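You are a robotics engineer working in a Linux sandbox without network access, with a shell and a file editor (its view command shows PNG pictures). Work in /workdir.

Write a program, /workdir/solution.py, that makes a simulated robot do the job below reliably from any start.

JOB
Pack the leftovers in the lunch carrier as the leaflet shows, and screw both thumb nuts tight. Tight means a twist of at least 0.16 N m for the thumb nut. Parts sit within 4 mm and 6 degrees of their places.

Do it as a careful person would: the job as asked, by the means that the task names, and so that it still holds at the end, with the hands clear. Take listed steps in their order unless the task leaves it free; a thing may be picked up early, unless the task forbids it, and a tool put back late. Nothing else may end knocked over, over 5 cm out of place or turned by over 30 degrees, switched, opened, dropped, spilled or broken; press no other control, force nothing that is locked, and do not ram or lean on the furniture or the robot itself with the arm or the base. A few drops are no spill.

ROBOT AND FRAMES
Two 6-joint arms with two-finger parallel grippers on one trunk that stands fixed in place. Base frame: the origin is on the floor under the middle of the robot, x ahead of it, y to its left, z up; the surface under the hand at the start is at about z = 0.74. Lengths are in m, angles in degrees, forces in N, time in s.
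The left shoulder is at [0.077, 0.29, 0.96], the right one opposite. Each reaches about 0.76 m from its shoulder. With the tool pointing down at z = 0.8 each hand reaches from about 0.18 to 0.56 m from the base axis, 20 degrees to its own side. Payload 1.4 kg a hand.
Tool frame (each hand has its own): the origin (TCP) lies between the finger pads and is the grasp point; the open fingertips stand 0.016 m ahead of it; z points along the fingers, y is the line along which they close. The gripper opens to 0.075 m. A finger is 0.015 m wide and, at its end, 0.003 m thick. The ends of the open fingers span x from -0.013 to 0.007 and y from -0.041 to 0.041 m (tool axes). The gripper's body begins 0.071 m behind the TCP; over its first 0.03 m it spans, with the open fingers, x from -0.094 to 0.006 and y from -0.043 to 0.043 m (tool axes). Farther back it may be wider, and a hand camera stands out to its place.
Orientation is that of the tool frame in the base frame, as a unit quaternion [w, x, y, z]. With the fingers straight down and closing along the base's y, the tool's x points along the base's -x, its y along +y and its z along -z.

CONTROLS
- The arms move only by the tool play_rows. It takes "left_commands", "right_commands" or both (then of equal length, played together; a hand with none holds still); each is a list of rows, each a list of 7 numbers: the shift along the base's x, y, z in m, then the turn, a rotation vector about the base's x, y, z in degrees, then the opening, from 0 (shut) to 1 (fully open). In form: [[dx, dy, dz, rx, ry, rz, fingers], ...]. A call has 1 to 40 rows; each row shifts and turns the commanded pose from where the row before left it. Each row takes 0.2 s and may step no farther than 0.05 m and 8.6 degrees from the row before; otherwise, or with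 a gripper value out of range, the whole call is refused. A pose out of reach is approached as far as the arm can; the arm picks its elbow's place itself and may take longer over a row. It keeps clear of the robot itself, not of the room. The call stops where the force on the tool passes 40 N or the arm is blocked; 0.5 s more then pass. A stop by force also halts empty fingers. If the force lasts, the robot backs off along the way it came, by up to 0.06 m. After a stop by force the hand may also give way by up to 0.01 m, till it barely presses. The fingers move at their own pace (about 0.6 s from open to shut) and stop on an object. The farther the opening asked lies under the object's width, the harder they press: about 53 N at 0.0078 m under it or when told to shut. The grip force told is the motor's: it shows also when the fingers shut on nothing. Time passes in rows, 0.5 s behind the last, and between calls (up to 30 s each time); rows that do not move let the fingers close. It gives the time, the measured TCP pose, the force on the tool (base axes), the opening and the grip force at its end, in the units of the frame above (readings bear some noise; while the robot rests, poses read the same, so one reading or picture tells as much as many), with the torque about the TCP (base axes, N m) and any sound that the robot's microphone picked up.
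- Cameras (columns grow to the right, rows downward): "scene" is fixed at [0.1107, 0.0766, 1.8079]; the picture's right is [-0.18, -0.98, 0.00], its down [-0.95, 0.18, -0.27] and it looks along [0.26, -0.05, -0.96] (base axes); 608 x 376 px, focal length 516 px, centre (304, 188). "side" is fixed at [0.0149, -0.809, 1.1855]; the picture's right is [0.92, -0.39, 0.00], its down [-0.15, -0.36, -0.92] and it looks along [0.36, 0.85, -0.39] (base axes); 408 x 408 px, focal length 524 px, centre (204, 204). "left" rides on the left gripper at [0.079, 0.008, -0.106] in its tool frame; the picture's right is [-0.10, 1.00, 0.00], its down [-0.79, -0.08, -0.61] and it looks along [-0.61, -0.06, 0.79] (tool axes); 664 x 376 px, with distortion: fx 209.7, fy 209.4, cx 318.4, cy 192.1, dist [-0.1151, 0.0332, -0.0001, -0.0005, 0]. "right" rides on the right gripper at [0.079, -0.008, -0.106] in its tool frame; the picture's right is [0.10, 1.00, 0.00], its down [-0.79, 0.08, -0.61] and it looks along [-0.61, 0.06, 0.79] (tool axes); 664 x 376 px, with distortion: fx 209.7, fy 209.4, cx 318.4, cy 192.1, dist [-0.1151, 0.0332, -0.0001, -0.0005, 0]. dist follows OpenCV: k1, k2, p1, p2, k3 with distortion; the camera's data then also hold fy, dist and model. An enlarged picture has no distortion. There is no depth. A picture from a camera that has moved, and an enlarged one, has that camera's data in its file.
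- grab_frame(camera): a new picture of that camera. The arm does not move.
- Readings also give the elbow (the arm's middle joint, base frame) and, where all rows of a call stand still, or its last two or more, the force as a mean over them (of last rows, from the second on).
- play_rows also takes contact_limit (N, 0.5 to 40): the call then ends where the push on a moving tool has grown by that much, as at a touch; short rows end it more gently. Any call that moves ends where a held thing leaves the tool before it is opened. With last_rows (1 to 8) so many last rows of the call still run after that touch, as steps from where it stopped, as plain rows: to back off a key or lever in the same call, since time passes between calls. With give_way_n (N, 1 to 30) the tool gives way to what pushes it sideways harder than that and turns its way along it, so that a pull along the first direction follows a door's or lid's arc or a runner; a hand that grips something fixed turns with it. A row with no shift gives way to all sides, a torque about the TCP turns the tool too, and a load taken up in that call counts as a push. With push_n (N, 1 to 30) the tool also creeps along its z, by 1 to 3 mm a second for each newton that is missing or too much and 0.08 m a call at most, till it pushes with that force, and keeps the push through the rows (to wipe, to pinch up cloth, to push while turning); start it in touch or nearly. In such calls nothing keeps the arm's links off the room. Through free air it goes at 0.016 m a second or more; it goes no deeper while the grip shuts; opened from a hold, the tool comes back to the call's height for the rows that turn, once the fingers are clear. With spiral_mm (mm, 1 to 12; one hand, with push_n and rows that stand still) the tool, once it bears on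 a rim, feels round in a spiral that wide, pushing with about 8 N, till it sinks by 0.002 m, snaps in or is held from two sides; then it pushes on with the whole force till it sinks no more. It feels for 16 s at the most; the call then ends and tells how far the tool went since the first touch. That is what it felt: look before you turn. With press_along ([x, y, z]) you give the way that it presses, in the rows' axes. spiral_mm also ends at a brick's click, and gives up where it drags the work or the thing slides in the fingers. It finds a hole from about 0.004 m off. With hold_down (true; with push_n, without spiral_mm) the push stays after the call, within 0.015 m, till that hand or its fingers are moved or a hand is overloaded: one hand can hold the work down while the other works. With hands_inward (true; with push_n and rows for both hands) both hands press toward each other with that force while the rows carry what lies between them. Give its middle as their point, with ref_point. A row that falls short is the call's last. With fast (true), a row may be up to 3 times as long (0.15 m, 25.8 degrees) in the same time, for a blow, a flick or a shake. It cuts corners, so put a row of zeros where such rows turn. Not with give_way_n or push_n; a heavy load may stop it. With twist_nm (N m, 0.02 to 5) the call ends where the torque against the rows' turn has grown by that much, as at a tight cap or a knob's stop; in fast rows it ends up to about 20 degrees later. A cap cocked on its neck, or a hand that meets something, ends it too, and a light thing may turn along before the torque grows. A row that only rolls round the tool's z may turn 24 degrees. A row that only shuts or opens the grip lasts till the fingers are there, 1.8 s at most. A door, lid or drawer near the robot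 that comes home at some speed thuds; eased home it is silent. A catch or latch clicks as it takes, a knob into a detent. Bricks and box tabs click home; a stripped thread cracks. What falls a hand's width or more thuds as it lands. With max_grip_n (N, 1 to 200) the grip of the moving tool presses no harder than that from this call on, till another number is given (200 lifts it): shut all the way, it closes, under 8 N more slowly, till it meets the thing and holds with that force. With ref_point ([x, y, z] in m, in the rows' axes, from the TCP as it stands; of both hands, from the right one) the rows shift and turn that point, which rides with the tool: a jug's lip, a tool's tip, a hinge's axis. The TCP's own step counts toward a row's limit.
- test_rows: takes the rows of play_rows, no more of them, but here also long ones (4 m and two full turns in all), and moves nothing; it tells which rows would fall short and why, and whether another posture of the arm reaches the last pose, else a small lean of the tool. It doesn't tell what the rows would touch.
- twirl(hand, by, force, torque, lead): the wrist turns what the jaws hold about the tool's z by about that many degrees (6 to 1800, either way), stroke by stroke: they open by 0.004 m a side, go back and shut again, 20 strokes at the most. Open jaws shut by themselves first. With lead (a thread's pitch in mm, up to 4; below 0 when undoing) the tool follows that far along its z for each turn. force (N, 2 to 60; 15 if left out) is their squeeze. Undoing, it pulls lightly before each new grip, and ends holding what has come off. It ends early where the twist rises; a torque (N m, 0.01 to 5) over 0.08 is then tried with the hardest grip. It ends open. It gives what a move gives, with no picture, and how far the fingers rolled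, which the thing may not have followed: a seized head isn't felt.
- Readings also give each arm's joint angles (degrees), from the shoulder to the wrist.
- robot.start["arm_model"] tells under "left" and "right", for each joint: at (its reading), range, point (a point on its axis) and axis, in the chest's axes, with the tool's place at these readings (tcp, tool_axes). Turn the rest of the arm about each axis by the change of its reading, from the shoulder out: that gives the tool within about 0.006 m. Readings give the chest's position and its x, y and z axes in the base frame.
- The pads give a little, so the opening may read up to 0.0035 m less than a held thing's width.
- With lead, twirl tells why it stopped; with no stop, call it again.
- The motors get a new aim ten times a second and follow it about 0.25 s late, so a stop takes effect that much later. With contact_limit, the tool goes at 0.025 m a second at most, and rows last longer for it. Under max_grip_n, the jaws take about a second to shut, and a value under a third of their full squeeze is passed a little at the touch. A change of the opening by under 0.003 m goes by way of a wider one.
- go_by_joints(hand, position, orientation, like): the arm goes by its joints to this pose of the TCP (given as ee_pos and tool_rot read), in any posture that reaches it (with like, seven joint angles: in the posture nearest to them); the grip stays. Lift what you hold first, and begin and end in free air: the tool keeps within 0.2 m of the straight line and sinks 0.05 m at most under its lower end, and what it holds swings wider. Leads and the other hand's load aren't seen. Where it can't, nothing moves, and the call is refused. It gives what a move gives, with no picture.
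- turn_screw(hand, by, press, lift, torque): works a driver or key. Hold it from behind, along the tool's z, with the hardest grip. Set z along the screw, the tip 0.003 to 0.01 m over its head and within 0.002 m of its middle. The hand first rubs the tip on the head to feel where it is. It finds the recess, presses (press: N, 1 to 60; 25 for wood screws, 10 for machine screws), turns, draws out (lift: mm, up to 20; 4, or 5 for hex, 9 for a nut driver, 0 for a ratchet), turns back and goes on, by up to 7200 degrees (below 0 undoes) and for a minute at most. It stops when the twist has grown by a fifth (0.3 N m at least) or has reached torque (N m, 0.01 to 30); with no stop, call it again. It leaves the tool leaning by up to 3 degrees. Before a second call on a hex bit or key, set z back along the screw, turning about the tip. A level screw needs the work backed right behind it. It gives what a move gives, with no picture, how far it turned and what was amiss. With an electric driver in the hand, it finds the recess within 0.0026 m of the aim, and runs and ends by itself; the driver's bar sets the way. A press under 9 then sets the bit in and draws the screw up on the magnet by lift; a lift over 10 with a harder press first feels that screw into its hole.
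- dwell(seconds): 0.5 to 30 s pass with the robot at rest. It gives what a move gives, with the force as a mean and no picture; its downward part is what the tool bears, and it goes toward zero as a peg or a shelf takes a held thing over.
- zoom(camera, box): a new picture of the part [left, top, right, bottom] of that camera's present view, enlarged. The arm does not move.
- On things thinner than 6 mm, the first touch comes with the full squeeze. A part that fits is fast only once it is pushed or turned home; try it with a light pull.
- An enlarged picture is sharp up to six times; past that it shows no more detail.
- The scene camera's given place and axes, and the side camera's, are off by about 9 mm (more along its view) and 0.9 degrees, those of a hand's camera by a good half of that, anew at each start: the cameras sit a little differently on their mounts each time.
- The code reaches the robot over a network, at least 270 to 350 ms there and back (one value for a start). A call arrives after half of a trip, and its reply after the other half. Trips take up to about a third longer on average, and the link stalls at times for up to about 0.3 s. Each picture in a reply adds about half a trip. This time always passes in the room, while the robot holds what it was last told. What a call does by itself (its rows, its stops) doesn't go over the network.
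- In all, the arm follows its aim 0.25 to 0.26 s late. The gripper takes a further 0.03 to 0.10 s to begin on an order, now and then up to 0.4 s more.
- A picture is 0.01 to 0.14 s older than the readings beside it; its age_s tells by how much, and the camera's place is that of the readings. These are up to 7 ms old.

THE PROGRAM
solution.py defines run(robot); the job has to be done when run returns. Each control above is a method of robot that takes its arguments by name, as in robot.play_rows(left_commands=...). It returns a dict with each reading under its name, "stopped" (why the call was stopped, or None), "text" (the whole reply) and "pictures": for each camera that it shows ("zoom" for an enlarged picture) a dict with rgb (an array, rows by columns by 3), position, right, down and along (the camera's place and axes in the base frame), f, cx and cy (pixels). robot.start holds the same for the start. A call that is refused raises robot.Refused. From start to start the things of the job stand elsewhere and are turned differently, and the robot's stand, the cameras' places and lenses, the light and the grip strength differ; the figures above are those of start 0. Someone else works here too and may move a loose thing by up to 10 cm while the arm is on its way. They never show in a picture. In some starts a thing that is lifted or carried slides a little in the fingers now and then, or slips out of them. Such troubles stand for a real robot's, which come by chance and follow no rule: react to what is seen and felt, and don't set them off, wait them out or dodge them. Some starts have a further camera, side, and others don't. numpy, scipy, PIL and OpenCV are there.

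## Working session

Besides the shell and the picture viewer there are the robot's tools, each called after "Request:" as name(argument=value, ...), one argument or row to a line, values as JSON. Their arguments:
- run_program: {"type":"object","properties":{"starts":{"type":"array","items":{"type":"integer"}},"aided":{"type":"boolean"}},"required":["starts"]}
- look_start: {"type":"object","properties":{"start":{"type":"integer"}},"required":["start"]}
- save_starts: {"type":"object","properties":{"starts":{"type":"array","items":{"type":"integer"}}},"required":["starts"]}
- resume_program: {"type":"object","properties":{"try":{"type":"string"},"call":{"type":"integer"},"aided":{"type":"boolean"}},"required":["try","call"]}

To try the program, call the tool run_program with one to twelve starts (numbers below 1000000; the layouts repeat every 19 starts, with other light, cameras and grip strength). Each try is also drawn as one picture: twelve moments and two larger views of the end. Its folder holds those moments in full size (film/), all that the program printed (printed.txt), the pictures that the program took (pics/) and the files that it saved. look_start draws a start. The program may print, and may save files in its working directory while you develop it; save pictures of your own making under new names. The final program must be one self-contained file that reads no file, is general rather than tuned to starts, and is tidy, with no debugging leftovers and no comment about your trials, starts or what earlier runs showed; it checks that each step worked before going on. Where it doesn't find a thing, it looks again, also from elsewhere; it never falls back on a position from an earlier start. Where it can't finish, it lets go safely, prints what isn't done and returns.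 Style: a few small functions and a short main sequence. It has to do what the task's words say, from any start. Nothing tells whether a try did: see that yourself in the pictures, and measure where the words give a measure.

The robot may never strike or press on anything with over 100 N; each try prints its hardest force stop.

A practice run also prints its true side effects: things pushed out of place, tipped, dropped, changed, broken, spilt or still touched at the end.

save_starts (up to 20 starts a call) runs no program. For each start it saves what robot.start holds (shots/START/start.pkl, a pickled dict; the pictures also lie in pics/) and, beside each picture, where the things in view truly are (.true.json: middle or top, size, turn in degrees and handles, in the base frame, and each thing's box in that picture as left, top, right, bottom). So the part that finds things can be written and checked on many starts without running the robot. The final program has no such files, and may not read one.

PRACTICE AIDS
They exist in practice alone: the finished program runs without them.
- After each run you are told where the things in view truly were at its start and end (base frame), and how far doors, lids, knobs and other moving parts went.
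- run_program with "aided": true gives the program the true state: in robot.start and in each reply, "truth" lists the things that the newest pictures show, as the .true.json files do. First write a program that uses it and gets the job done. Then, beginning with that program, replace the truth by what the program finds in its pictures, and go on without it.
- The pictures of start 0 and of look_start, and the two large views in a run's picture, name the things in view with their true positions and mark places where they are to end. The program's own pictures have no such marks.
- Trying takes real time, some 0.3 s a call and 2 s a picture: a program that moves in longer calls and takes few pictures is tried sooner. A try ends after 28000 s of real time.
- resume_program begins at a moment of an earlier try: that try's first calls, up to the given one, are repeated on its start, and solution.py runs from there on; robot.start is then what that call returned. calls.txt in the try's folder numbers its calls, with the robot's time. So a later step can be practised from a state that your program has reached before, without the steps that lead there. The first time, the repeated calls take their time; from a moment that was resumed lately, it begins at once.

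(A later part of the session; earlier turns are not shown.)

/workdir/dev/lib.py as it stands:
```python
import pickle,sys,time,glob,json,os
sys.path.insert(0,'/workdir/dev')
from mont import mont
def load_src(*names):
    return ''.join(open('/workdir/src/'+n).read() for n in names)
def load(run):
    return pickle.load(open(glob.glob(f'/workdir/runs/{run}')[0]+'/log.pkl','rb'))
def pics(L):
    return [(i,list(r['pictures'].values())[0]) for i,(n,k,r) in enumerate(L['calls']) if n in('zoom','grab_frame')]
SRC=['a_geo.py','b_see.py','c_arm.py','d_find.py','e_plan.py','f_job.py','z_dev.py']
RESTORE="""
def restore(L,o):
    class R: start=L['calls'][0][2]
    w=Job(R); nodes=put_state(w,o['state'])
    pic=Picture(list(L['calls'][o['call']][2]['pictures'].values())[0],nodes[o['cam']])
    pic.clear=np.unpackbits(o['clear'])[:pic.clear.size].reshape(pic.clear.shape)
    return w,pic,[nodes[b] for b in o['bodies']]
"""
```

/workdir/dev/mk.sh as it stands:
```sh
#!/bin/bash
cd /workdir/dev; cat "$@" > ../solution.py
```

```bash
cd /workdir/src; cat e_plan.py f_job.py g_main.py
```

```text
# Planning: which arm takes a body, by which grip, and where on the table there is room.

HAND = np.vstack([box(np.linspace(-0.094, 0.006, 11), np.linspace(-0.043, 0.043, 10), [-0.062, -0.1]),
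                  box(np.linspace(0.02, 0.1, 9), [-0.015, 0, 0.015], [-0.1]),
                  box(np.linspace(-0.1, 0.012, 7), np.linspace(-0.06, 0.06, 7), [-0.15, -0.2]),
                  *(np.linspace([-0.025, y, -0.008], [-0.095, y, -0.055], 9) for y in (-0.01, 0.01))])
SIGHT = np.linspace([0.02, 0, -0.02], [0.079, 0, -0.106], 12)
HOVER = 0.05
STEP = 3.75


def ease(arm, body, place, grip):
    """Above 0 where the arm has this grip on the body at this place with room to spare; about 1 at the best."""
    tool = place @ grip
    margin = arm.margin(tool, 32 * DEG)
    lift = max(HOVER, TABLE + ABOVE_RODS - place[2, 3]) if place[2, 3] > TABLE + 0.005 else HOVER
    if margin < 0 or (margin := min(margin, arm.margin(raised(tool, lift)))) < 0:
        return -1
    if arm.margin(arm.nearest(raised(tool, CLEAR - tool[2, 3]))) < 3 * DEG:
        return -1
    edges = [(f[:, None] + f).reshape(-1, 3) / 2 for f in fingers(body.kind.opening)]
    points = apply(tool, np.vstack([HAND, SIGHT, *edges]))
    obstacles = [b for b in arm.world.bodies if b is not body and
                 (norm((b.pose() - place)[:2, 3]) > 0.02 or (b.kind, body.kind) == (FRAME, LID))]
    room = min(clearance(points, obstacles), arm.world.room(points))
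    score = min(margin / (12 * DEG), (room - 0.002) / 0.016, 1) + 0.1 * min(margin / (40 * DEG), 1)
    return score * arm.world.random.uniform(1 - arm.world.waver, 1)


def best_turn(arm, body, place, grip):
    """The ease and the angle of the best among the turns that leave the body as it is."""
    turns = np.arange(0, 360, 15 if body.kind.round else 180) * DEG
    return max((ease(arm, body, place @ spin(turn), grip), turn) for turn in turns)


def ways_to_take(arms, body):
    ways = []
    for arm, (rank, grip) in itertools.product(arms, enumerate(body.kind.grips)):
        taking, turn = best_turn(arm, body, body.pose(), grip)
        if taking > 0.15:
            ways.append((taking, rank, arm, grip, turn))
    return ways


def choose(ways, body, end, slack):
    """The best arm, grip and turn about the end pose for taking the body there, or None.

    A plan has to be easy, or at most this slack less so than the easiest of the ways to take the body."""
    plans, least = [], min(0.55, max((way[0] for way in ways), default=0) - slack)
    for taking, rank, arm, grip, turn in ways:
        giving, end_turn = best_turn(arm, body, end, grip)
        if min(taking, giving) > max(least, 0.1):
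            quality = min(taking, giving) + 0.1 * (taking + giving) - 0.03 * rank
            plans.append((quality, (arm, spin(turn) @ grip, spin(end_turn - turn))))
    return max(plans, key=lambda plan: plan[0], default=(0, None))[1]


def choose_stroke(arms, nut):
    """The best arm to turn the nut, and its grips along a quarter turn clockwise."""
    plans = []
    for arm, lean in itertools.product(arms, (30, 38)):
        grips = [grip_at([0, 0, 0.013], heading, lean) for heading in np.arange(450, -1, -STEP)]
        eases = [ease(arm, nut, nut.pose(), grip) for grip in grips[::4]]
        plans += [(min(eases[i:i + 7]) - lean / 80, arm, grips[4 * i:4 * i + 25]) for i in range(24)]
    quality, arm, grips = max(plans, key=lambda plan: plan[0])
    if quality < -0.3:
        raise Trouble('no hand has room to turn the nut')
    return arm, grips


def comfort(arms, place):
    """How well both arms work across the rods of a frame at this place."""
    return min(max(arm.margin(place @ grip_at([0, 0, 0.19], heading, 30)) for heading in (-90, 90)) for arm in arms)


def berth(body):
    """The free room that the fingers need round a body on the table."""
    return 0.035 if body.kind is NUT else 0.015


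# The job.

RESTING = spread([0.5, 0.5, 0], [0, 0, 0.3]), spread([6, 6, 0], [0, 0, 4])
LYING = spread([3, 3, 0.2], [0.1, 0.1, 3]), spread([8, 8, 1], [1, 1, 8])
HELD = spread(1, 1), spread(5, 6)
ON_ROD = spread([0.1, 0.1, 0.7], 0.1), spread([0.3, 0.3, 3], 1)
THREAD_START, PITCH = 0.155, 0.001
TIGHT = 0.16


class Job(World):
    def __init__(self, robot):
        super().__init__()
        self.robot = robot
        self.arms = [Arm(self, robot, hand) for hand in ('left', 'right')]
        self.scene = Camera(self, robot, 'scene')
        self.bodies = [Node(self, None, UNSEEN, ON_TABLE, kind) for kind in (RED, YELLOW, GREEN, COVER, LID, LID, FRAME, NUT, NUT)]
        self.frame, self.leaflet, self.table = self.bodies[6], UNSEEN[:3, 3], None
        self.homes, self.seats, self.packed = {}, {}, []
        self.random, self.waver = np.random.default_rng(0), 0

    def carrier(self):
        return [self.frame] + [body for body in self.bodies if body.parent is self.frame]

    def room(self, points):
        """How far the points stay from the leaflet and from the robot's trunk."""
        x, y, z = (points - self.leaflet).T
        leaflet = np.max([0.23 * z - x, np.abs(y) - 0.21, z - 0.3], axis=0) - 0.006
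        return min(leaflet.min(), np.maximum(points[:, 0] - 0.18, points[:, 2] - 0.85).min())

    def make_way(self, arm=None):
        for other in self.arms:
            if other is not arm:
                other.park()

    def survey(self):
        """Finds what lies on the table: from above, and what is missing then with the hand cameras."""
        self.make_way()
        pictures = [self.scene.shoot(box([0.25, 0.64], [y - 0.22, y + 0.22], [TABLE])) for y in (-0.3, 0.03, 0.36)]
        loose = [body for body in self.bodies if not body.parent]
        if len(self.carrier()) > 1 and self.track(pictures[1], self.carrier(), RESTING):
            loose.remove(self.frame)
        missing = locate(self, pictures, loose)
        for arm in self.arms:
            views = [(0.24, -10, 10), (0.1, -80, 20), (0.38, 30, 10), (0.05, -30, 0)]
            for number, (y, heading, lean) in enumerate(views):
                if missing or (self.table is None and number < 2):
                    arm.move(arm.nearest(grip_at([0.36, arm.side * y, CLEAR], arm.side * heading, lean)))
                    missing = self.look_round(arm, missing)
            arm.park()
        if self.frame in missing:
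            raise Trouble('the frame is not to be seen')
        if self.table is None:
            points = np.vstack([extent(body) for body in self.bodies if body not in missing])[:, :2]
            self.leaflet, self.table = find_leaflet(self.scene.shoot(), self.frame.pose()), (points.min(0), points.max(0))

    def look_round(self, arm, missing):
        """Learns the errors of the arm from the bodies that its camera shows, and seeks the missing ones."""
        arm.find_fingers()
        picture, eye = arm.shoot(), arm.camera.pose()[:3, 3]
        known = [body for body in self.bodies if body not in missing]
        for body in sorted(known, key=lambda b: -len(self.visible(b, picture)) / norm(b.pose()[:3, 3] - eye)):
            self.observe(picture, [body], least=0.45)
        return locate(self, [picture], missing)

    def see(self, arm, body, doubts, with_carrier=False):
        if body is arm.load and not arm.holds(body):
            raise Trouble(f'the {body} slipped')
        others = [b for b in self.carrier() if b is not body and with_carrier]
        picture = arm.shoot([body] + others)
        if not self.track(picture, [body], doubts):
            raise Trouble(f'the {body} is not where it was')
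        if others and not self.track(picture, others, RESTING):
            raise Trouble('the frame is not where it was')

    def approach(self, arm, body, grip, doubts):
        """Brings the open fingers round the body."""
        self.make_way(arm)
        arm.opening = body.kind.opening
        arm.travel(raised(body.pose() @ grip, HOVER))
        for height, within in ((HOVER, 0.006), (0.024, 0.002)):
            arm.settle(raised(body.pose() @ grip, height), within, 0.15)
            self.see(arm, body, doubts, body.parent is self.frame)
        arm.move(body.pose() @ grip, 0.03, quiver=True)
        note('at grip', arm, body, body.pose() @ grip)

    def pick(self, arm, body, grip):
        self.approach(arm, body, grip, HELD if body.parent else LYING)
        arm.grip(0)
        if not arm.holds(body):
            raise Trouble(f'the fingers missed the {body}')
        if not body.parent:
            self.homes[body] = body.pose()
        body.attach(arm.tool, inv(arm.tool.pose()) @ body.pose(), spread(3, 5))
        arm.load = body
        arm.move(raised(arm.tool.pose(), 0.03), 0.05)
        self.see(arm, body, HELD)
        note('lifted', arm, body, error=grip @ body.offset())

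    def carry(self, arm, body, goal):
        """Takes the held body over everything else to a stop above the goal."""
        tool = goal @ inv(body.offset())
        top = max(extent(other)[:, 2].max() for other in self.bodies if other is not body)
        arm.travel(tool, tool[2, 3] - goal[2, 3] + top + 0.018)

    def set_down(self, arm, body, goal, parent=None):
        arm.move(raised(goal, -0.002) @ inv(body.offset()), 0.025, quiver=True, borne=False)
        arm.grip(body.kind.opening)
        arm.load = None
        body.attach(parent, inv(parent.pose()) @ goal if parent else goal, spread(0, 0))
        arm.move(arm.nearest(raised(arm.tool.pose(), HOVER)), 0.08)
        self.see(arm, body, (spread(2, 2), spread(6, 6)), bool(parent))
        note('released', arm, body, error=inv(goal) @ body.pose())

    def put_on_table(self, arm, body, goal):
        self.carry(arm, body, goal)
        arm.settle(raised(goal, 0.015) @ inv(body.offset()), 0.004, 0.12)
        self.see(arm, body, HELD)
        self.set_down(arm, body, goal)

    def shift(self, body, places):
        """Moves the body to the first of the places that a hand can take it to; tells whether there was one."""
        ways = ways_to_take(self.arms, body)
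        for place in itertools.islice(places, 25):
            if plan := choose(ways, body, place, 0.05):
                arm, grip, turn = plan
                log('shift', body, arm.hand, np.round(place[:2, 3], 3), round(np.degrees(np.arccos(-grip[2, 2]))))
                self.pick(arm, body, grip)
                self.put_on_table(arm, body, place @ turn)
                return True
        return False

    def free_places(self, body, carrier_place, near):
        """Places on the table that are clear of the other bodies and of the carrier's, the nearest to a pose first."""
        others = [b for b in self.bodies if b is not body]
        carrier = Node(World(), None, carrier_place, spread(0, 0), FRAME)
        size = body.solids[0].radius[0]
        spots = box(*(np.arange(low + size, high - size, 0.015) for low, high in zip(*self.table)), [TABLE])
        for spot in sorted(spots, key=lambda spot: norm(spot - near[:3, 3])):
            place = pose(spot, [0, 0, yaw_of(near)])
            if gap(body.kind, place, others + [carrier]) > berth(body) + 0.003 and self.room(spot[None]) > size + 0.03:
                yield place

    def in_the_way(self, place):
        return [body for body in self.bodies if body is not self.frame and gap(FRAME, place, [body]) < berth(body)]

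    def fetch_frame(self):
        """Brings the empty frame to where both arms work well, unless it stands there."""
        if len(self.carrier()) > 1 or comfort(self.arms, self.frame.pose()) > 20 * DEG:
            return
        spots = box(np.arange(self.table[0][0] + 0.05, self.leaflet[0] - 0.085, 0.01), np.arange(-0.04, 0.061, 0.01), [TABLE])
        places = [T for T in (pose(spot, [0, 0, -np.pi / 2]) for spot in spots) if comfort(self.arms, T) > 26 * DEG]
        for place in sorted(places, key=lambda T: len(self.in_the_way(T)) + norm((T - self.frame.pose())[:2, 3]) - comfort(self.arms, T) / 2):
            if all(next(self.free_places(body, place, body.pose()), None) is not None for body in self.in_the_way(place)):
                cleared = all(self.shift(body, self.free_places(body, place, body.pose())) for body in self.in_the_way(place))
                if cleared and self.shift(self.frame, [place]):
                    return
        raise Trouble('there is no room for the frame')

    def miss(self, body, seat):
        """How far the body is off a seat in the frame: sideways (tilt and turn count too) and in height."""
        error = inv(self.frame.pose() @ seat) @ body.pose()
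        return norm(error[:2, 3]) + 0.05 * norm(turn_of(error)[:2 if body.kind.round else 3]), error[2, 3]

    def align(self, arm, body, seat, within):
        for _ in range(4):
            arm.settle(self.frame.pose() @ seat @ inv(body.offset()), within)
            self.see(arm, body, HELD, True)
            note('align', arm, body, error=inv(self.frame.pose() @ seat) @ body.pose())
            if self.miss(body, seat)[0] < within:
                return

    def lower(self, arm, body, seat, press=0):
        """Lowers the held body toward a seat, and tells whether it got there."""
        error = arm.move(self.frame.pose() @ raised(seat, -press) @ inv(body.offset()), 0.025, quiver=True)
        self.see(arm, body, HELD, True)
        note('lower', arm, body, error=inv(self.frame.pose() @ seat) @ body.pose())
        aside, high = self.miss(body, seat)
        if aside < 0.006 and high < (0.003 if press else 0.006):
            arm.learn(0.3 * error * (not press))
            return True
        return False

    def enter(self, arm, body, seat):
        """Gets the held body onto its rods, or a lid into its tier; gives its height over the seat."""
        mouth = {LID: 0.012, COVER: ROD_TOP - seat[2, 3], NUT: ROD_TOP - seat[2, 3]}.get(body.kind, ROD_TOP - seat[2, 3] - 0.029)
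        height = max(mouth - 0.014, 0)
        for nudge in np.array([(0, 0), (0, 0), (1, 0), (-1, 0), (0, 1), (0, -1), (2, 0), (-2, 0)]) * 0.0013:
            heading = spin(yaw_of(inv(self.frame.pose()) @ arm.tool.pose()))
            aim = pose(apply(heading, [*nudge, 0])) @ seat
            self.align(arm, body, raised(aim, mouth + 0.007), 0.0015)
            if self.lower(arm, body, raised(aim, height), 0.004 * (height == 0)):
                return height
            arm.move(raised(arm.tool.pose(), 0.016), 0.03)
        raise Trouble(f'the {body} does not go in')

    def next_part(self, kind, seat):
        parts = [body for body in self.bodies if body.kind is kind and body not in self.packed and body.pose()[2, 3] > 0]
        if not parts:
            raise Trouble(f'the {kind.name} is not to be seen')
        return min(parts, key=lambda body: norm((body.pose() - self.frame.pose() @ seat)[:3, 3]))

    def make_room(self, body):
        """Moves the nearest neighbour of the body away from it."""
        others = [b for b in self.bodies if b is not body and b not in self.carrier()]
        for other in sorted(others, key=lambda b: gap(body.kind, body.pose(), [b]))[:1]:
            places = self.free_places(other, self.frame.pose(), other.pose())
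            self.shift(other, (place for place in places if gap(other.kind, place, [body]) > 0.07))

    def plan(self, body, seat):
        """An arm, grip and turn that take the body to the seat. If none does so with ease, it goes by way of the table."""
        def best(slack):
            return choose(ways_to_take(self.arms, body), body, self.frame.pose() @ seat, slack)

        if not ways_to_take(self.arms, body):
            self.make_room(body)
        if not best(0.15):
            self.shift(body, self.free_places(body, self.frame.pose(), pose([-0.12, 0, 0]) @ self.frame.pose() @ seat))
        if plan := best(1):
            return plan
        raise Trouble(f'no hand can take the {body} to the frame')

    def bring(self, body, seat):
        arm, grip, turn = self.plan(body, seat)
        log('pack', body, arm.hand, np.round(grip[:3, 3], 3), round(np.degrees(np.arccos(-grip[2, 2]))))
        self.pick(arm, body, grip)
        seat = self.seats[body] = seat @ turn
        above = raised(seat, ABOVE_RODS - seat[2, 3])
        self.carry(arm, body, self.frame.pose() @ above)
        self.align(arm, body, above, 0.003)
        height = self.enter(arm, body, seat)
        while height > 0.005:
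            height = max(height - 0.055, 0.005)
            if not self.lower(arm, body, raised(seat, height)):
                raise Trouble(f'the {body} sticks on the rods')
        self.set_down(arm, body, self.frame.pose() @ seat, self.frame)

    def sits(self, body):
        aside, high = self.miss(body, self.seats.get(body, UNSEEN))
        return aside < 0.005 and abs(high) < 0.003

    def pack(self, kind, seat):
        """Takes a part of this kind to its seat in the frame."""
        self.fetch_frame()
        body = self.next_part(kind, seat)
        if not self.sits(body):
            self.bring(body, seat)
        if not self.sits(body):
            raise Trouble(f'the {body} does not sit right')
        if kind is NUT:
            body.attach(self.frame, seat, spread([0.2, 0.2, 1], 0.2))
        self.packed.append(body)

    def play_of(self, nut):
        """The gap between the nut and the cover's ear."""
        cover = next(body for body in self.packed if body.kind is COVER)
        return (inv(cover.pose()) @ nut.pose())[2, 3] - 0.0052

    def strain(self, arm, nut, room):
        """Turns the held nut on in small steps; tells whether it bears well over the asked twist."""
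        grip, twists = inv(nut.pose()) @ arm.tool.pose(), []
        for angle in np.arange(0, min(room, 24), 1.2):
            arm.swing([nut.pose() @ spin(-a * DEG) @ grip for a in (angle, angle + 1.2)], 0, rest=8, max_grip_n=200)
            twists.append(arm.twist - np.median(arm.idle_twists or [0.15]))
            tell('c%4.1f %.2f' % (angle + 1.2, twists[-1]), arm, nut)
            if twists[-1] > 2.6 * TIGHT or sum(twist > 1.8 * TIGHT for twist in twists) == 4:
                return True
        return False

    def stroke(self, arm, nut, grips):
        """Turns the nut by up to a quarter turn and goes back; tells whether it is tight."""
        def reached():
            return min(range(2, len(grips)), key=lambda i: norm(nut.pose() @ grips[i] - arm.tool.pose()))

        loose = self.play_of(nut) > 0.0005
        tools = [raised(nut.pose() @ grip, -0.001) for grip in grips[::1 + loose]]
        free = arm.swing(tools, 0, max_grip_n=35, twist_nm=2 * TIGHT)
        tell('fwd ', arm, nut)
        if not arm.holds(nut):
            raise Trouble('the fingers missed the nut')
        if free and loose:
            arm.idle_twists.append(arm.twist)
        tight = not free and self.strain(arm, nut, 90 - STEP * reached())
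        nut.local = raised(nut.local, -PITCH * STEP * reached() / 360)
        arm.swing([nut.pose() @ grip for grip in grips[reached() // 2 * 2::-2]], NUT.opening)
        arm.learn(0.5 * (arm.reach(nut.pose() @ grips[0]) - arm.links.q))
        return tight

    def screw(self, number, play=-1):
        """Turns a nut till it is tight, or has no more than this play."""
        nut = [body for body in self.packed if body.kind is NUT][number]
        arm, grips = choose_stroke(self.arms, nut)
        log('screw', arm.hand, round(np.degrees(np.arccos(-grips[0][2, 2]))))
        self.approach(arm, nut, grips[0], ON_ROD)
        for count in range(1, 81):
            if self.play_of(nut) < play or self.stroke(arm, nut, grips):
                break
            if count % 4 == 0:
                self.see(arm, nut, ON_ROD, True)
                note('play %.1f' % (1000 * self.play_of(nut)), arm, nut)
        else:
            raise Trouble('the nut does not get tight')
        self.see(arm, nut, ON_ROD, True)
        note('end %.1f' % (1000 * self.play_of(nut)), arm, nut)
        arm.move(arm.nearest(raised(arm.tool.pose(), HOVER)), 0.08)
        if self.play_of(nut) > max(play, 0) + 0.001:
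            raise Trouble('the nut is not down on the cover')

    def put_back(self, arm, body):
        """Leaves the held body on its seat if it is there, or else where it was taken from."""
        if self.sits(body):
            return self.set_down(arm, body, self.frame.pose() @ self.seats[body], self.frame)
        self.carry(arm, body, self.homes[body])
        arm.settle(raised(self.homes[body], 0.015) @ inv(body.offset()), 0.004, 0.12)
        self.set_down(arm, body, self.homes[body])

    def let_go(self):
        """Puts down what a hand still holds, and takes the hands away."""
        for arm in self.arms:
            for _ in range(3):
                if arm.load and arm.holds(arm.load):
                    with suppress(Trouble):
                        self.put_back(arm, arm.load)
            if arm.load:
                arm.load.attach(None, arm.load.pose(), ON_TABLE)
                arm.load = None
            if arm.opening == 0:
                arm.grip(min(arm.width + 0.018, 0.075))
        self.make_way()

    def attempt(self, step, *arguments):
        """Does a step; after a trouble it lets go, looks at everything anew and tries again, with ever more varied grips."""
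        for tries, self.waver in enumerate((0, 0, 0.2, 0.4, 0.5, 0.6, 0.6)):
            try:
                if tries:
                    self.let_go()
                    self.survey()
                step(*arguments)
                return True
            except (Trouble, self.robot.Refused) as trouble:
                print('Trouble:', trouble)
        return False


def run(robot):
    robot = Recorder(robot)
    job = CTX['job'] = Job(robot)
    stack = [(RED, 0.0095), (LID, 0.0415), (YELLOW, 0.055), (LID, 0.087), (GREEN, 0.1005), (COVER, 0.1443)]
    steps = [('finding the parts', job.survey)]
    steps += [(f'packing the {kind.name}', job.pack, kind, pose([0, 0, z])) for kind, z in stack]
    steps += [('putting on a nut', job.pack, NUT, pose([x, 0, THREAD_START])) for x in (-ROD_X, ROD_X)]
    steps += [('running down', job.screw, 0, 0.0018)] + [('tightening', job.screw, number) for number in (1, 0, 1)]
    try:
        while steps and (checkpoint(job, steps[0][0]) or job.attempt(*steps[0][1:])):
            del steps[0]
        with suppress(Trouble, robot.Refused):
            job.let_go()
        print('Not done: ' + ', '.join(step[0] for step in steps) if steps else 'Done.')
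    finally:
        dev_dump()
```

```bash
cd /workdir/src; cat z_dev.py z_resume.py mk.sh; ls /workdir /workdir/dev; ls /workdir/tries 2>/dev/null | tail -30
```

```text
import pickle, time, builtins
def log(*a):
    with open('notes.txt', 'a') as f: builtins.print(*a, file=f)
def print(*a):
    builtins.print(len(CALLS) - 1, *a); log(len(CALLS) - 1, *a)
CALLS = []; OBS = []; CTX = {}; POINTS = {}
class Recorder:
    def __init__(s, robot):
        s._r = robot; s.start = s.last = robot.start; s.Refused = robot.Refused; s.truth = robot.start.get('truth'); s.t = 0
        CALLS.append(('start', {}, robot.start))
    def __getattr__(s, name):
        def call(**kw):
            r = getattr(s._r, name)(**kw)
            CALLS.append((name, kw, r)); s.truth = r.get('truth'); s.t = r.get('time_s', s.t); s.last = r if 'time_s' in r else s.last
            odd = [(k, v) for k, v in r.items() if 'reach' in k or 'heard' in k or 'short' in k]
            if odd or (r.get('stopped') and 'torque grew' not in r['stopped']): log('  !', len(CALLS) - 1, name, r.get('stopped'), odd)
            return r
        return call
def dev_dump():
    pickle.dump(dict(calls=CALLS, obs=OBS, points=POINTS), open('log.pkl', 'wb'))
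NAME={'frame':'carrier frame','red tier':'fried rice tier','yellow tier':'chicken tier','green tier':'broccoli tier','lid':'inner lid','cover':'carrier cover','nut':'thumb nut'}
def nodes_of(w):
    nodes = {}
    for a in w.arms:
        nodes.update({a.hand + '.base': a.links.parent, a.hand + '.tool': a.tool, a.hand + '.cam': a.camera})
    nodes['scene'] = w.scene
    nodes.update({i: b for i, b in enumerate(w.bodies)})
    return nodes
def state_of(w):
    nodes = nodes_of(w); name = {id(n): k for k, n in nodes.items()}
    return name, dict(x=w.x.copy(), P=w.P.astype(np.float64).copy(), q=[a.links.q.copy() for a in w.arms], width=[a.width for a in w.arms],
                local={k: (n.local.copy(), name.get(id(n.parent))) for k, n in nodes.items()},
                arms=[dict(command=a.command.copy(), bias=a.bias.copy(), opening=a.opening, idle_twists=list(a.idle_twists)) for a in w.arms],
                loads=[name.get(id(a.load)) for a in w.arms], packed=[name[id(b)] for b in w.packed], homes={name[id(b)]: T for b, T in w.homes.items()}, seats={name[id(b)]: T for b, T in w.seats.items()}, leaflet=w.leaflet, table=w.table)
def put_state(w, st):
    nodes = nodes_of(w)
    for i, a in enumerate(w.arms):
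        a.links.q = st['q'][i]; a.width = st['width'][i]
        if 'arms' in st: a.__dict__.update(st['arms'][i]); a.load = nodes.get(st['loads'][i])
    for k, (loc, par) in st['local'].items():
        nodes[k].local = loc
        if isinstance(k, int): nodes[k].parent = nodes.get(par)
    w.x = st['x'].copy(); w.P = st['P'].copy()
    if 'arms' in st: w.packed = [nodes[k] for k in st['packed']]; w.leaflet = st['leaflet']; w.table = st['table']
    for key in ('homes', 'seats'): setattr(w, key, {nodes[k]: T for k, T in st.get(key, {}).items()})
    return nodes
def checkpoint(w, name):
    POINTS[len(CALLS) - 1] = state_of(w)[1]; log('##', len(CALLS) - 1, name)
_fit = World.fit
def fit_logged(w, picture, outlines, *a, **k):
    if not hasattr(w, 'arms') or not CALLS: return _fit(w, picture, outlines, *a, **k)
    name, st = state_of(w); ok = sum(map(len, outlines.values())) >= 15
    before = w.linearise(picture, outlines)[0] if ok else np.zeros((0, 2))
    m = _fit(w, picture, outlines, *a, **k)
    after = w.linearise(picture, outlines)[0] if ok else before
    call = max(i for i, c in enumerate(CALLS) if c[0] in ('zoom', 'grab_frame') and list(c[2]['pictures'].values())[0]['rgb'] is picture.rgb)
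    if outlines: OBS.append(dict(call=call, state=st, bodies=[name[id(b)] for b in outlines], kinds=[b.kind and b.kind.name for b in outlines], cam=name[id(picture.camera)], match=m, before=before, after=after, x=w.x.copy(), clear=np.packbits(picture.clear), k=k))
    CTX.setdefault('m', []).append(m)
    return m
World.fit = fit_logged
def true_of(r, body):
    tr = [t for t in r.truth or [] if t['name'] == NAME[body.kind.name]]
    return min(tr, key=lambda t: norm(body.pose()[:3, 3] - t['centre'])) if tr else None
def note(tag, arm, body, goal=None, error=None):
    r = arm.robot; s = '%3d %4.0fs %-9s' % (len(CALLS) - 1, r.t, tag)
    if goal is not None: error = inv(goal) @ arm.tool.pose()
    if error is not None: s += ' err %5.1f %5.1f %5.1f r %4.1f %4.1f %4.1f' % (*error[:3, 3] * 1000, *turn_of(error) / DEG)
    if CTX.get('m'): s += ' m ' + ' '.join('%d' % (100 * m) for m in CTX.pop('m')[-3:])
    t = true_of(r, body); f = true_of(r, arm.world.frame); T = body.pose()
    if t:
        s += ' | z %.3f t %s' % (t['foot_top_z'][0], t['tilt'])
        s += ' xy %s' % (np.round((np.array(t['centre']) - f['centre'])[:2] * 1000).astype(int) if f and body.kind is not FRAME else t['centre'][:2]) + ' y %d' % t['yaw']
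    log(s, 'est %.4f t %.1f' % (T[2, 3], tilt_of(T) / DEG), 'w %.1f' % (arm.width * 1000))
def tell(tag, arm, nut):
    r = arm.robot; T = arm.tool.pose(); w = arm.world; s = ''
    t, f, c = true_of(r, nut), true_of(r, w.frame), true_of(r, w.bodies[3])
    if t and f and c: s = '| %.3f %d fr %s %d cov %d' % (t['foot_top_z'][0], t['yaw'], f['centre'][:2], f['yaw'], c['tilt'])
    log(len(CALLS) - 1, tag, '%4.1f %4.1f %4.1f' % tuple((apply(T, [-0.001, 0, 0.009]) - apply(nut.pose(), [0, 0, 0.013])) * 1000), 'hd %.1f w %.1f Tz %.2f' % (np.arctan2(-T[0, 1], T[1, 1]) / DEG, arm.width * 1000, arm.twist), s, 'STOP' * bool(r.last['stopped']))

def resumed(robot, run, call):
    """dev: rebuilds the job as it was at a checkpoint of an earlier try"""
    L = pickle.load(open(f'/workdir/runs/{run}/log.pkl', 'rb'))
    now = robot.start; robot.start = L['calls'][0][2]; w = Job(robot); robot.start = now
    CALLS[0] = L['calls'][0]
    put_state(w, L['points'][call])
    return w
def short(r, hand):
    keys = [k for k in r if k not in ('text', 'truth', 'pictures', 'time_s', 'stopped') and not k.startswith(('left', 'right', 'chest'))]
    return ' '.join('%s=%s' % (k, r[k]) for k in keys)
#!/bin/bash
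cd /workdir/src; cat "$@" > ../solution.py; python3 -c "import ast;ast.parse(open('/workdir/solution.py').read())"
/workdir:
dev
pics
runs
shots
solution.py
src
start0
tmp

/workdir/dev:
bench.py
e1.py
e2.py
e3.py
e4.py
fake.py
harness.py
kin.py
lay.py
leaf.py
lib.py
mk.sh
mont.py
n14.py
nutprof.py
nuts.py
ov.py
pl.sh
plan.py
plan2.py
reach.py
stats.py
t1.py
t10.py
t11.py
t12.py
t13.py
t14.py
t15.py
t16.py
t17.py
t2.py
t20.py
t21.py
t22.py
t23.py
t3.py
t4.py
t5.py
t6.py
t7.py
t8.py
t9.py
tr.py
tt.py
vis.py
```

```bash
cd /workdir/runs; ls | tail -30; echo; awk '$1>=95 && $1<=160 || $2>=95 && $2<=160' 023_start20/notes.txt | head -60; echo ------; awk '$1>=115 && $1<=165 || $2>=115 && $2<=165' 023_start36/notes.txt | head -50
```

```text
015_start2
015_start3
015_start4
015_start9
016_start0
017_start14
018_start14
019_start0
019_start12
019_start13
019_start16
019_start18
019_start2
019_start4
019_start5
019_start6
019_start7
020_start14
021_start14
022_start14
023_start12
023_start20
023_start22
023_start27
023_start28
023_start29
023_start30
023_start34
023_start36
023_start7

 95  252s align     err  -0.1  -0.8   0.5 r -0.1  0.1 -0.2 m 59 59 67 | z 0.802 t 0 xy [2 0] y -60 est 0.8013 t 0.2 w 16.2
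 97  257s lower     err   5.8  -6.9   9.2 r -2.0 -1.5  0.6 m 71 67 | z 0.790 t 3 xy [10 -3] y -59 est 0.7909 t 2.4 w 16.2
103  273s align     err  -0.2  -0.2   0.5 r  0.2  0.1  0.0 m 59 59 68 | z 0.802 t 0 xy [ 0 -1] y -60 est 0.8012 t 0.3 w 16.2
105  278s lower     err   7.6  -7.3   9.6 r -1.9 -1.3  0.5 m 71 66 | z 0.790 t 3 xy [10 -3] y -59 est 0.7913 t 2.3 w 16.2
108  284s align     err  -1.7   0.8  -0.3 r  0.1  0.0 -0.1 m 58 58 65 | z 0.801 t 0 xy [-2  1] y -60 est 0.8005 t 0.1 w 16.2
113  298s align     err  -0.6   0.5  -0.8 r  0.2 -0.1 -0.1 m 59 59 65 | z 0.801 t 0 xy [-1  2] y -60 est 0.7999 t 0.3 w 16.2
115  303s lower     err   1.1  -1.7   6.2 r -0.6 -0.5  0.2 m 73 64 | z 0.789 t 1 xy [2 1] y -60 est 0.7879 t 0.7 w 16.2
120  316s align     err  -0.2   1.0  -0.6 r -0.1  0.1  0.2 m 59 59 65 | z 0.801 t 0 xy [-3  1] y -60 est 0.8002 t 0.1 w 16.2
122  321s lower     err   3.2  -2.1   6.5 r -0.5 -0.6  0.4 m 74 63 | z 0.789 t 1 xy [2 0] y -60 est 0.7883 t 0.7 w 16.2
125  327s align     err  -0.8  -1.1  -0.8 r  0.2 -0.1 -0.1 m 58 58 64 | z 0.801 t 0 xy [ 3 -1] y -60 est 0.8000 t 0.2 w 16.2
127  332s lower     err   4.8  -6.0   9.0 r -1.9 -1.4  0.3 m 72 63 | z 0.790 t 3 xy [10 -3] y -60 est 0.7908 t 2.3 w 16.2
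128 Trouble: the lid does not go in
135  352s released  err   0.2  -0.9  -0.1 r  0.1  0.3  0.0 m 79 | z 0.740 t 0 xy [-143 -152] y -90 est 0.7397 t 0.3 w 39.4
146  399s at grip   err  -0.7   1.7  -0.1 r -0.2 -0.3 -0.2 m 82 81 76 | z 0.740 t 0 xy [-143 -152] y -90 est 0.7401 t 0.0 w 39.4
149  402s lifted    err  -1.8   1.0  -0.9 r  0.1  0.3 -0.2 m 71 | z 0.755 t 1 xy [-144 -145] y -90 est 0.7574 t 1.1 w 16.5
153  411s align     err   0.1  -1.6  -3.0 r  0.5  0.3 -0.6 m 54 55 64 | z 0.916 t 0 xy [ 1 -1] y -60 est 0.9153 t 0.7 w 16.5
157  423s align     err   1.0   0.0   0.1 r -0.1  0.2 -0.1 m 60 64 | z 0.802 t 0 xy [1 1] y -60 est 0.8009 t 0.2 w 16.5
159  428s lower     err   0.3  -0.5   0.1 r -0.3 -0.1  0.0 m 77 61 | z 0.783 t 0 xy [1 0] y -60 est 0.7819 t 0.2 w 16.5
------
 45  120s at grip   err  -0.7  -1.1  -0.5 r  0.2 -0.1  0.1 m 73 72 | z 0.740 t 0 xy [ 33 377] y -170 est 0.7399 t 0.0 w 22.0
 48  124s lifted    err  -0.2  -0.7  -0.4 r -0.2  0.8  0.9 m 74 | z 0.761 t 1 xy [ 31 375] y -170 est 0.7631 t 1.3 w 4.5
 53  138s align     err   1.5   0.6  -0.5 r -0.1  0.5 -0.1 m 74 79 | z 0.917 t 2 xy [0 0] y 87 est 0.9197 t 0.4 w 4.5
 56  145s align     err   0.7  -1.4   0.6 r -0.3 -0.2 -0.0 m 74 81 | z 0.880 t 2 xy [-2  1] y 87 est 0.8839 t 0.5 w 4.5
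 58  149s align     err   0.0   0.1  -0.6 r -0.0 -0.0  0.0 m 74 82 | z 0.879 t 2 xy [0 1] y 87 est 0.8827 t 0.2 w 4.5
 60  154s lower     err   0.7   0.5   1.5 r  0.1 -0.3  0.1 m 69 72 | z 0.860 t 2 xy [0 1] y 88 est 0.8638 t 0.4 w 4.5
 62  160s lower     err   1.3   0.2   0.7 r  0.3  0.1 -0.0 m 72 69 | z 0.805 t 2 xy [0 0] y 87 est 0.8080 t 0.2 w 4.5
117  308s align     err   0.9   0.6  -4.7 r  0.1  0.8 -0.9 m 62 66 | z 0.909 t 1 xy [-1  1] y -94 est 0.9150 t 0.9 w 4.1
119  312s align     err  -0.8  -0.8  -1.8 r  0.4 -0.2 -0.2 m 68 69 | z 0.877 t 1 xy [0 0] y -93 est 0.8809 t 0.5 w 4.1
121  316s align     err  -1.2  -0.2  -1.3 r  0.2  0.1 -0.1 m 73 68 | z 0.879 t 2 xy [-1  0] y -93 est 0.8814 t 0.3 w 4.1
123  320s lower     err  -0.7  -1.5   2.0 r -0.0  0.2  0.1 m 75 65 | z 0.861 t 2 xy [1 1] y -93 est 0.8637 t 0.3 w 4.1
125  326s lower     err  -0.9  -1.1   1.5 r -0.3  0.4 -0.1 m 76 70 | z 0.805 t 3 xy [0 0] y -93 est 0.8083 t 0.6 w 4.1
127  330s lower     err  -0.6  -1.0  -0.7 r -0.1  0.1 -0.2 m 77 69 | z 0.799 t 2 xy [0 1] y -93 est 0.8010 t 0.1 w 4.1
131  338s released  err   0.3   0.4  -0.9 r -0.1 -0.6 -0.5 m 77 74 | z 0.795 t 0 xy [0 0] y -93 est 0.7959 t 0.5 w 21.8
## 131 packing the lid
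139  374s at grip   err  -1.1   0.9  -0.6 r  0.1 -0.3 -0.0 m 80 75 | z 0.740 t 0 xy [  75 -293] y -77 est 0.7400 t 0.0 w 40.1
142  378s lifted    err  -2.3   0.8 -19.9 r  0.5 -0.8  0.0 m 53 58 | z 0.740 t 0 xy [  69 -293] y -77 est 0.7413 t 0.2 w 18.0
  ! 143 play_rows stopped in row 1 (right hand): the held thing left the tool; the commanded pose is now the measured one []
143 Trouble: the right arm was stopped: stopped in row 1 (right hand): the held thing left the tool; the commanded pose is now the measured one
155  421s at grip   err  -1.7   0.3   0.3 r -0.0 -0.3  0.2 m 0 80 76 | z 0.740 t 0 xy [  69 -293] y -77 est 0.7400 t 0.0 w 39.7
158  425s lifted    err  -2.3   0.7  -0.9 r  0.0  0.3  0.2 m 67 | z 0.758 t 1 xy [  64 -293] y -77 est 0.7599 t 1.0 w 16.5
162  433s align     err  -1.8   0.6  -3.3 r -0.8  0.2  0.6 m 55 55 63 | z 0.915 t 1 xy [-2  1] y -64 est 0.9166 t 0.8 w 16.5
164  438s align     err   1.3  -0.6  -0.8 r -0.1  0.2 -0.1 m 56 56 66 | z 0.847 t 0 xy [1 0] y -65 est 0.8470 t 0.3 w 16.5
392 1194s play -0.3 m 81 59 59 | z 0.890 t 0 xy [ 3 60] y -70 est 0.8900 t 0.2 w 38.3
401 1249s play -1.4 m 79 58 58 | z 0.889 t 0 xy [ 3 60] y -69 est 0.8889 t 0.3 w 38.2
417 1316s end -1.5  m 61 58 59 | z 0.888 t 0 xy [ 5 60] y 50 est 0.8888 t 0.3 w 38.4
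426 1345s at grip   err  -0.8   1.1  -0.2 r -0.1  0.2  0.1 m 60 79 60 | z 0.891 t 0 xy [ -5 -60] y -13 est 0.8904 t 0.1 w 38.4
435 1385s play 0.1  m 77 62 | z 0.890 t 0 xy [ -5 -60] y -12 est 0.8891 t 0.2 w 38.4
444 1443s play -0.7 m 74 62 | z 0.889 t 0 xy [ -5 -60] y -10 est 0.8883 t 0.2 w 38.5
451 1469s end -0.8  m 76 62 | z 0.889 t 0 xy [ -6 -60] y -109 est 0.8882 t 0.2 w 38.5
460 1501s at grip   err  -0.2  -0.8   0.3 r -0.0 -0.2 -0.1 m 76 57 57 | z 0.888 t 0 xy [ 6 60] y 50 est 0.8892 t 0.3 w 38.1
469 1524s end -1.4  m 73 57 58 | z 0.888 t 0 xy [ 7 60] y 46 est 0.8889 t 0.4 w 38.1
```

```bash
cd /workdir/runs; for r in 023_*; do echo "== $r"; cat $r/printed.txt | head -20; done; cat /workdir/dev/ov.py; cat /workdir/dev/nuts.py
```

```text
== 023_start12
472 Done.
== 023_start20
128 Trouble: the lid does not go in
454 Trouble: the left arm was stopped: stopped in row 14 (left hand): the held thing left the tool; the commanded pose is now the measured one
530 Done.
== 023_start22
65 Trouble: the red tier slipped
417 Trouble: the nut is not where it was
491 Done.
== 023_start27
431 Done.
== 023_start28
96 Trouble: the lid slipped
497 Done.
== 023_start29
175 Trouble: the cover slipped
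404 Trouble: the nut is not where it was
465 Trouble: the nut is not where it was
486 Done.
== 023_start30
262 Trouble: the cover is not where it was
472 Trouble: the nut is not where it was
544 Done.
== 023_start34
52 Trouble: the lid is not where it was
452 Done.
== 023_start36
97 Trouble: the yellow tier is not where it was
143 Trouble: the right arm was stopped: stopped in row 1 (right hand): the held thing left the tool; the commanded pose is now the measured one
472 Done.
== 023_start7
107 Trouble: the yellow tier is not where it was
448 Done.
from lib import *
import cv2,numpy as np
# usage: ov.py run cols scale call...
L=load(sys.argv[1]); cols=int(sys.argv[2]); k=float(sys.argv[3]); ims=[]
for c in map(int,sys.argv[4:]):
    c=max(i for i,_ in pics(L) if i<=c)
    p=list(L['calls'][c][2]['pictures'].values())[0]; O=[o for o in L['obs'] if o['call']==c]
    im=p['rgb'][:,:,::-1].copy()
    if O:
        cl=np.unpackbits(O[-1]['clear'])[:im.shape[0]*im.shape[1]].reshape(im.shape[:2]); im[cl==0]=(im[cl==0]*[1,1,1]+[25,0,0]).clip(0,255)
    im=cv2.resize(im,None,fx=k,fy=k,interpolation=cv2.INTER_CUBIC)
    for o in O:
        if 'b' in os.environ.get('SHOW',''):
            for u in o['before'][::2]: cv2.circle(im,tuple(np.round(((u+.5)*k-.5)*16).astype(int)),10,(0,255,255),-1,cv2.LINE_AA,4)
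        for u in o['after']: cv2.circle(im,tuple(np.round(((u+.5)*k-.5)*16).astype(int)),12,(255,0,255),-1,cv2.LINE_AA,4)
    cv2.putText(im,'%d '%c+' '.join('%s %.2f'%((o['kinds'][0] or 'fing')[:3],o['match']) for o in O),(4,16),0,.55,(255,255,255),1,cv2.LINE_AA); ims.append(im)
mont(ims,cols,'/workdir/tmp/a.png')
import re,sys
for r in sys.argv[1:]:
    print('==',r); L=open(f'/workdir/runs/{r}/notes.txt').read()
    for b in re.split(r'\n(?=screw )',L)[1:]:
        ls=b.split('\n'); c=[l for l in ls if re.match(r'\d+ c',l)]; f=[l for l in ls if re.match(r'\d+ fwd',l)]
        fy=[re.search(r'\] (\S+) cov',l) for l in ls]; fy=[m[1] for m in fy if m]
        print(' ',ls[0][6:],'n',len(f),'stops',sum('STOP' in l for l in f),'steps',len(c),' '.join(l[l.index('c')+6:].split()[0] for l in c[-7:]),'fr',fy[:1],fy[-1:],[l[:40] for l in ls if 'Trouble' in l] or '')
```

```bash
cd /workdir/runs; sed -n 1,42p 023_start20/notes.txt | cut -c1-200; cd /workdir/dev; python3 ov.py 023_start20 2 1.2 95 97 120 122
```

```text
## 0 finding the parts
## 20 packing the red tier
pack red tier left [0.004 0.047 0.044] 20
 26   74s at grip   err   0.7   0.3  -0.7 r -0.1  0.2 -0.1 m 0 73 72 | z 0.740 t 0 xy [-78 374] y 178 est 0.7400 t 0.0 w 21.8
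 29   78s lifted    err  -0.1   0.6   0.0 r -0.1 -0.1  1.5 m 74 | z 0.766 t 1 xy [-80 374] y 179 est 0.7673 t 0.4 w 4.2
 33   89s align     err  -2.3   1.5  -2.4 r  0.2 -0.7 -0.2 m 79 77 | z 0.915 t 1 xy [-3 -2] y 89 est 0.9159 t 0.7 w 4.2
 35   93s align     err  -0.4  -0.7   2.2 r -0.3  0.0 -0.1 m 78 81 | z 0.919 t 2 xy [-1  0] y 89 est 0.9205 t 0.3 w 4.2
 39  104s align     err   1.5   0.3  -0.3 r -0.2 -0.4 -0.3 m 81 82 | z 0.880 t 1 xy [-1  2] y 89 est 0.8809 t 0.5 w 4.2
 41  108s align     err  -0.5   1.0   0.5 r -0.0  0.2  0.2 m 81 82 | z 0.880 t 1 xy [-2  0] y 89 est 0.8817 t 0.2 w 4.2
 43  113s lower     err  -0.5  -1.2   2.3 r -0.2  0.0 -0.1 m 77 71 | z 0.862 t 1 xy [1 0] y 89 est 0.8626 t 0.1 w 4.2
 45  119s lower     err  -1.3  -1.0  -0.9 r -0.1  0.1 -0.0 m 77 77 | z 0.804 t 1 xy [ 0 -1] y 89 est 0.8044 t 0.1 w 4.2
 47  125s lower     err  -0.3  -0.8  -1.3 r  0.1  0.2  0.2 m 75 77 | z 0.754 t 1 xy [0 1] y 89 est 0.7535 t 0.3 w 4.2
 51  133s released  err   0.4   0.5  -1.3 r -0.3 -0.2 -0.4 m 74 75 | z 0.750 t 0 xy [0 1] y 89 est 0.7484 t 0.3 w 22.2
## 51 packing the lid
pack lid left [-0.005  0.003  0.019] 30
 59  166s at grip   err  -1.0  -0.3   0.1 r -0.0 -0.2  0.0 m 80 76 | z 0.740 t 0 xy [-145 -149] y -89 est 0.7399 t 0.0 w 40.5
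 62  169s lifted    err  -2.3   1.3  -0.6 r  0.2  0.2  0.0 m 70 | z 0.755 t 1 xy [-146 -144] y -89 est 0.7581 t 1.1 w 16.2
 66  177s align     err  -2.7  -2.2  -0.9 r -0.2  0.4 -0.3 m 51 52 64 | z 0.918 t 0 xy [-1 -3] y -59 est 0.9173 t 0.5 w 16.2
 68  181s align     err   0.4   0.6   0.7 r -0.1 -0.1 -0.1 m 51 51 65 | z 0.920 t 0 xy [0 1] y -59 est 0.9190 t 0.1 w 16.2
 73  197s align     err   0.5   0.6  -1.8 r  0.4  0.3  0.1 m 58 57 65 | z 0.800 t 0 xy [0 1] y -59 est 0.7989 t 0.5 w 16.2
 75  202s lower     err   6.6  -6.7   9.0 r -2.2 -1.7  0.5 m 66 64 | z 0.789 t 3 xy [ 9 -2] y -59 est 0.7908 t 2.8 w 16.2
 78  208s align     err  -0.0   0.0  -0.4 r  0.0 -0.1 -0.1 m 58 58 65 | z 0.801 t 0 xy [0 0] y -59 est 0.8004 t 0.1 w 16.2
 80  213s lower     err   5.6  -6.8   9.0 r -2.2 -1.5  0.3 m 69 64 | z 0.789 t 3 xy [ 8 -3] y -59 est 0.7908 t 2.7 w 16.2
 86  229s align     err   0.0   0.4   0.9 r  0.2 -0.1 -0.2 m 59 59 67 | z 0.803 t 0 xy [-1  1] y -60 est 0.8016 t 0.2 w 16.2
 88  234s lower     err   5.4  -7.6   9.1 r -2.0 -1.2  0.4 m 72 66 | z 0.790 t 3 xy [ 7 -3] y -59 est 0.7909 t 2.3 w 16.2
 91  241s align     err  -1.0  -0.8   0.8 r -0.3 -0.3 -0.1 m 58 58 64 | z 0.802 t 1 xy [ 1 -1] y -60 est 0.8015 t 0.4 w 16.2
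 95  252s align     err  -0.1  -0.8   0.5 r -0.1  0.1 -0.2 m 59 59 67 | z 0.802 t 0 xy [2 0] y -60 est 0.8013 t 0.2 w 16.2
 97  257s lower     err   5.8  -6.9   9.2 r -2.0 -1.5  0.6 m 71 67 | z 0.790 t 3 xy [10 -3] y -59 est 0.7909 t 2.4 w 16.2
103  273s align     err  -0.2  -0.2   0.5 r  0.2  0.1  0.0 m 59 59 68 | z 0.802 t 0 xy [ 0 -1] y -60 est 0.8012 t 0.3 w 16.2
105  278s lower     err   7.6  -7.3   9.6 r -1.9 -1.3  0.5 m 71 66 | z 0.790 t 3 xy [10 -3] y -59 est 0.7913 t 2.3 w 16.2
108  284s align     err  -1.7   0.8  -0.3 r  0.1  0.0 -0.1 m 58 58 65 | z 0.801 t 0 xy [-2  1] y -60 est 0.8005 t 0.1 w 16.2
113  298s align     err  -0.6   0.5  -0.8 r  0.2 -0.1 -0.1 m 59 59 65 | z 0.801 t 0 xy [-1  2] y -60 est 0.7999 t 0.3 w 16.2
115  303s lower     err   1.1  -1.7   6.2 r -0.6 -0.5  0.2 m 73 64 | z 0.789 t 1 xy [2 1] y -60 est 0.7879 t 0.7 w 16.2
120  316s align     err  -0.2   1.0  -0.6 r -0.1  0.1  0.2 m 59 59 65 | z 0.801 t 0 xy [-3  1] y -60 est 0.8002 t 0.1 w 16.2
122  321s lower     err   3.2  -2.1   6.5 r -0.5 -0.6  0.4 m 74 63 | z 0.789 t 1 xy [2 0] y -60 est 0.7883 t 0.7 w 16.2
125  327s align     err  -0.8  -1.1  -0.8 r  0.2 -0.1 -0.1 m 58 58 64 | z 0.801 t 0 xy [ 3 -1] y -60 est 0.8000 t 0.2 w 16.2
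127  332s lower     err   4.8  -6.0   9.0 r -1.9 -1.4  0.3 m 72 63 | z 0.790 t 3 xy [10 -3] y -60 est 0.7908 t 2.3 w 16.2
128 Trouble: the lid does not go in
135  352s released  err   0.2  -0.9  -0.1 r  0.1  0.3  0.0 m 79 | z 0.740 t 0 xy [-143 -152] y -90 est 0.7397 t 0.3 w 39.4
pack lid left [-0.005  0.003  0.019] 30
146  399s at grip   err  -0.7   1.7  -0.1 r -0.2 -0.3 -0.2 m 82 81 76 | z 0.740 t 0 xy [-143 -152] y -90 est 0.7401 t 0.0 w 39.4
149  402s lifted    err  -1.8   1.0  -0.9 r  0.1  0.3 -0.2 m 71 | z 0.755 t 1 xy [-144 -145] y -90 est 0.7574 t 1.1 w 16.5
```

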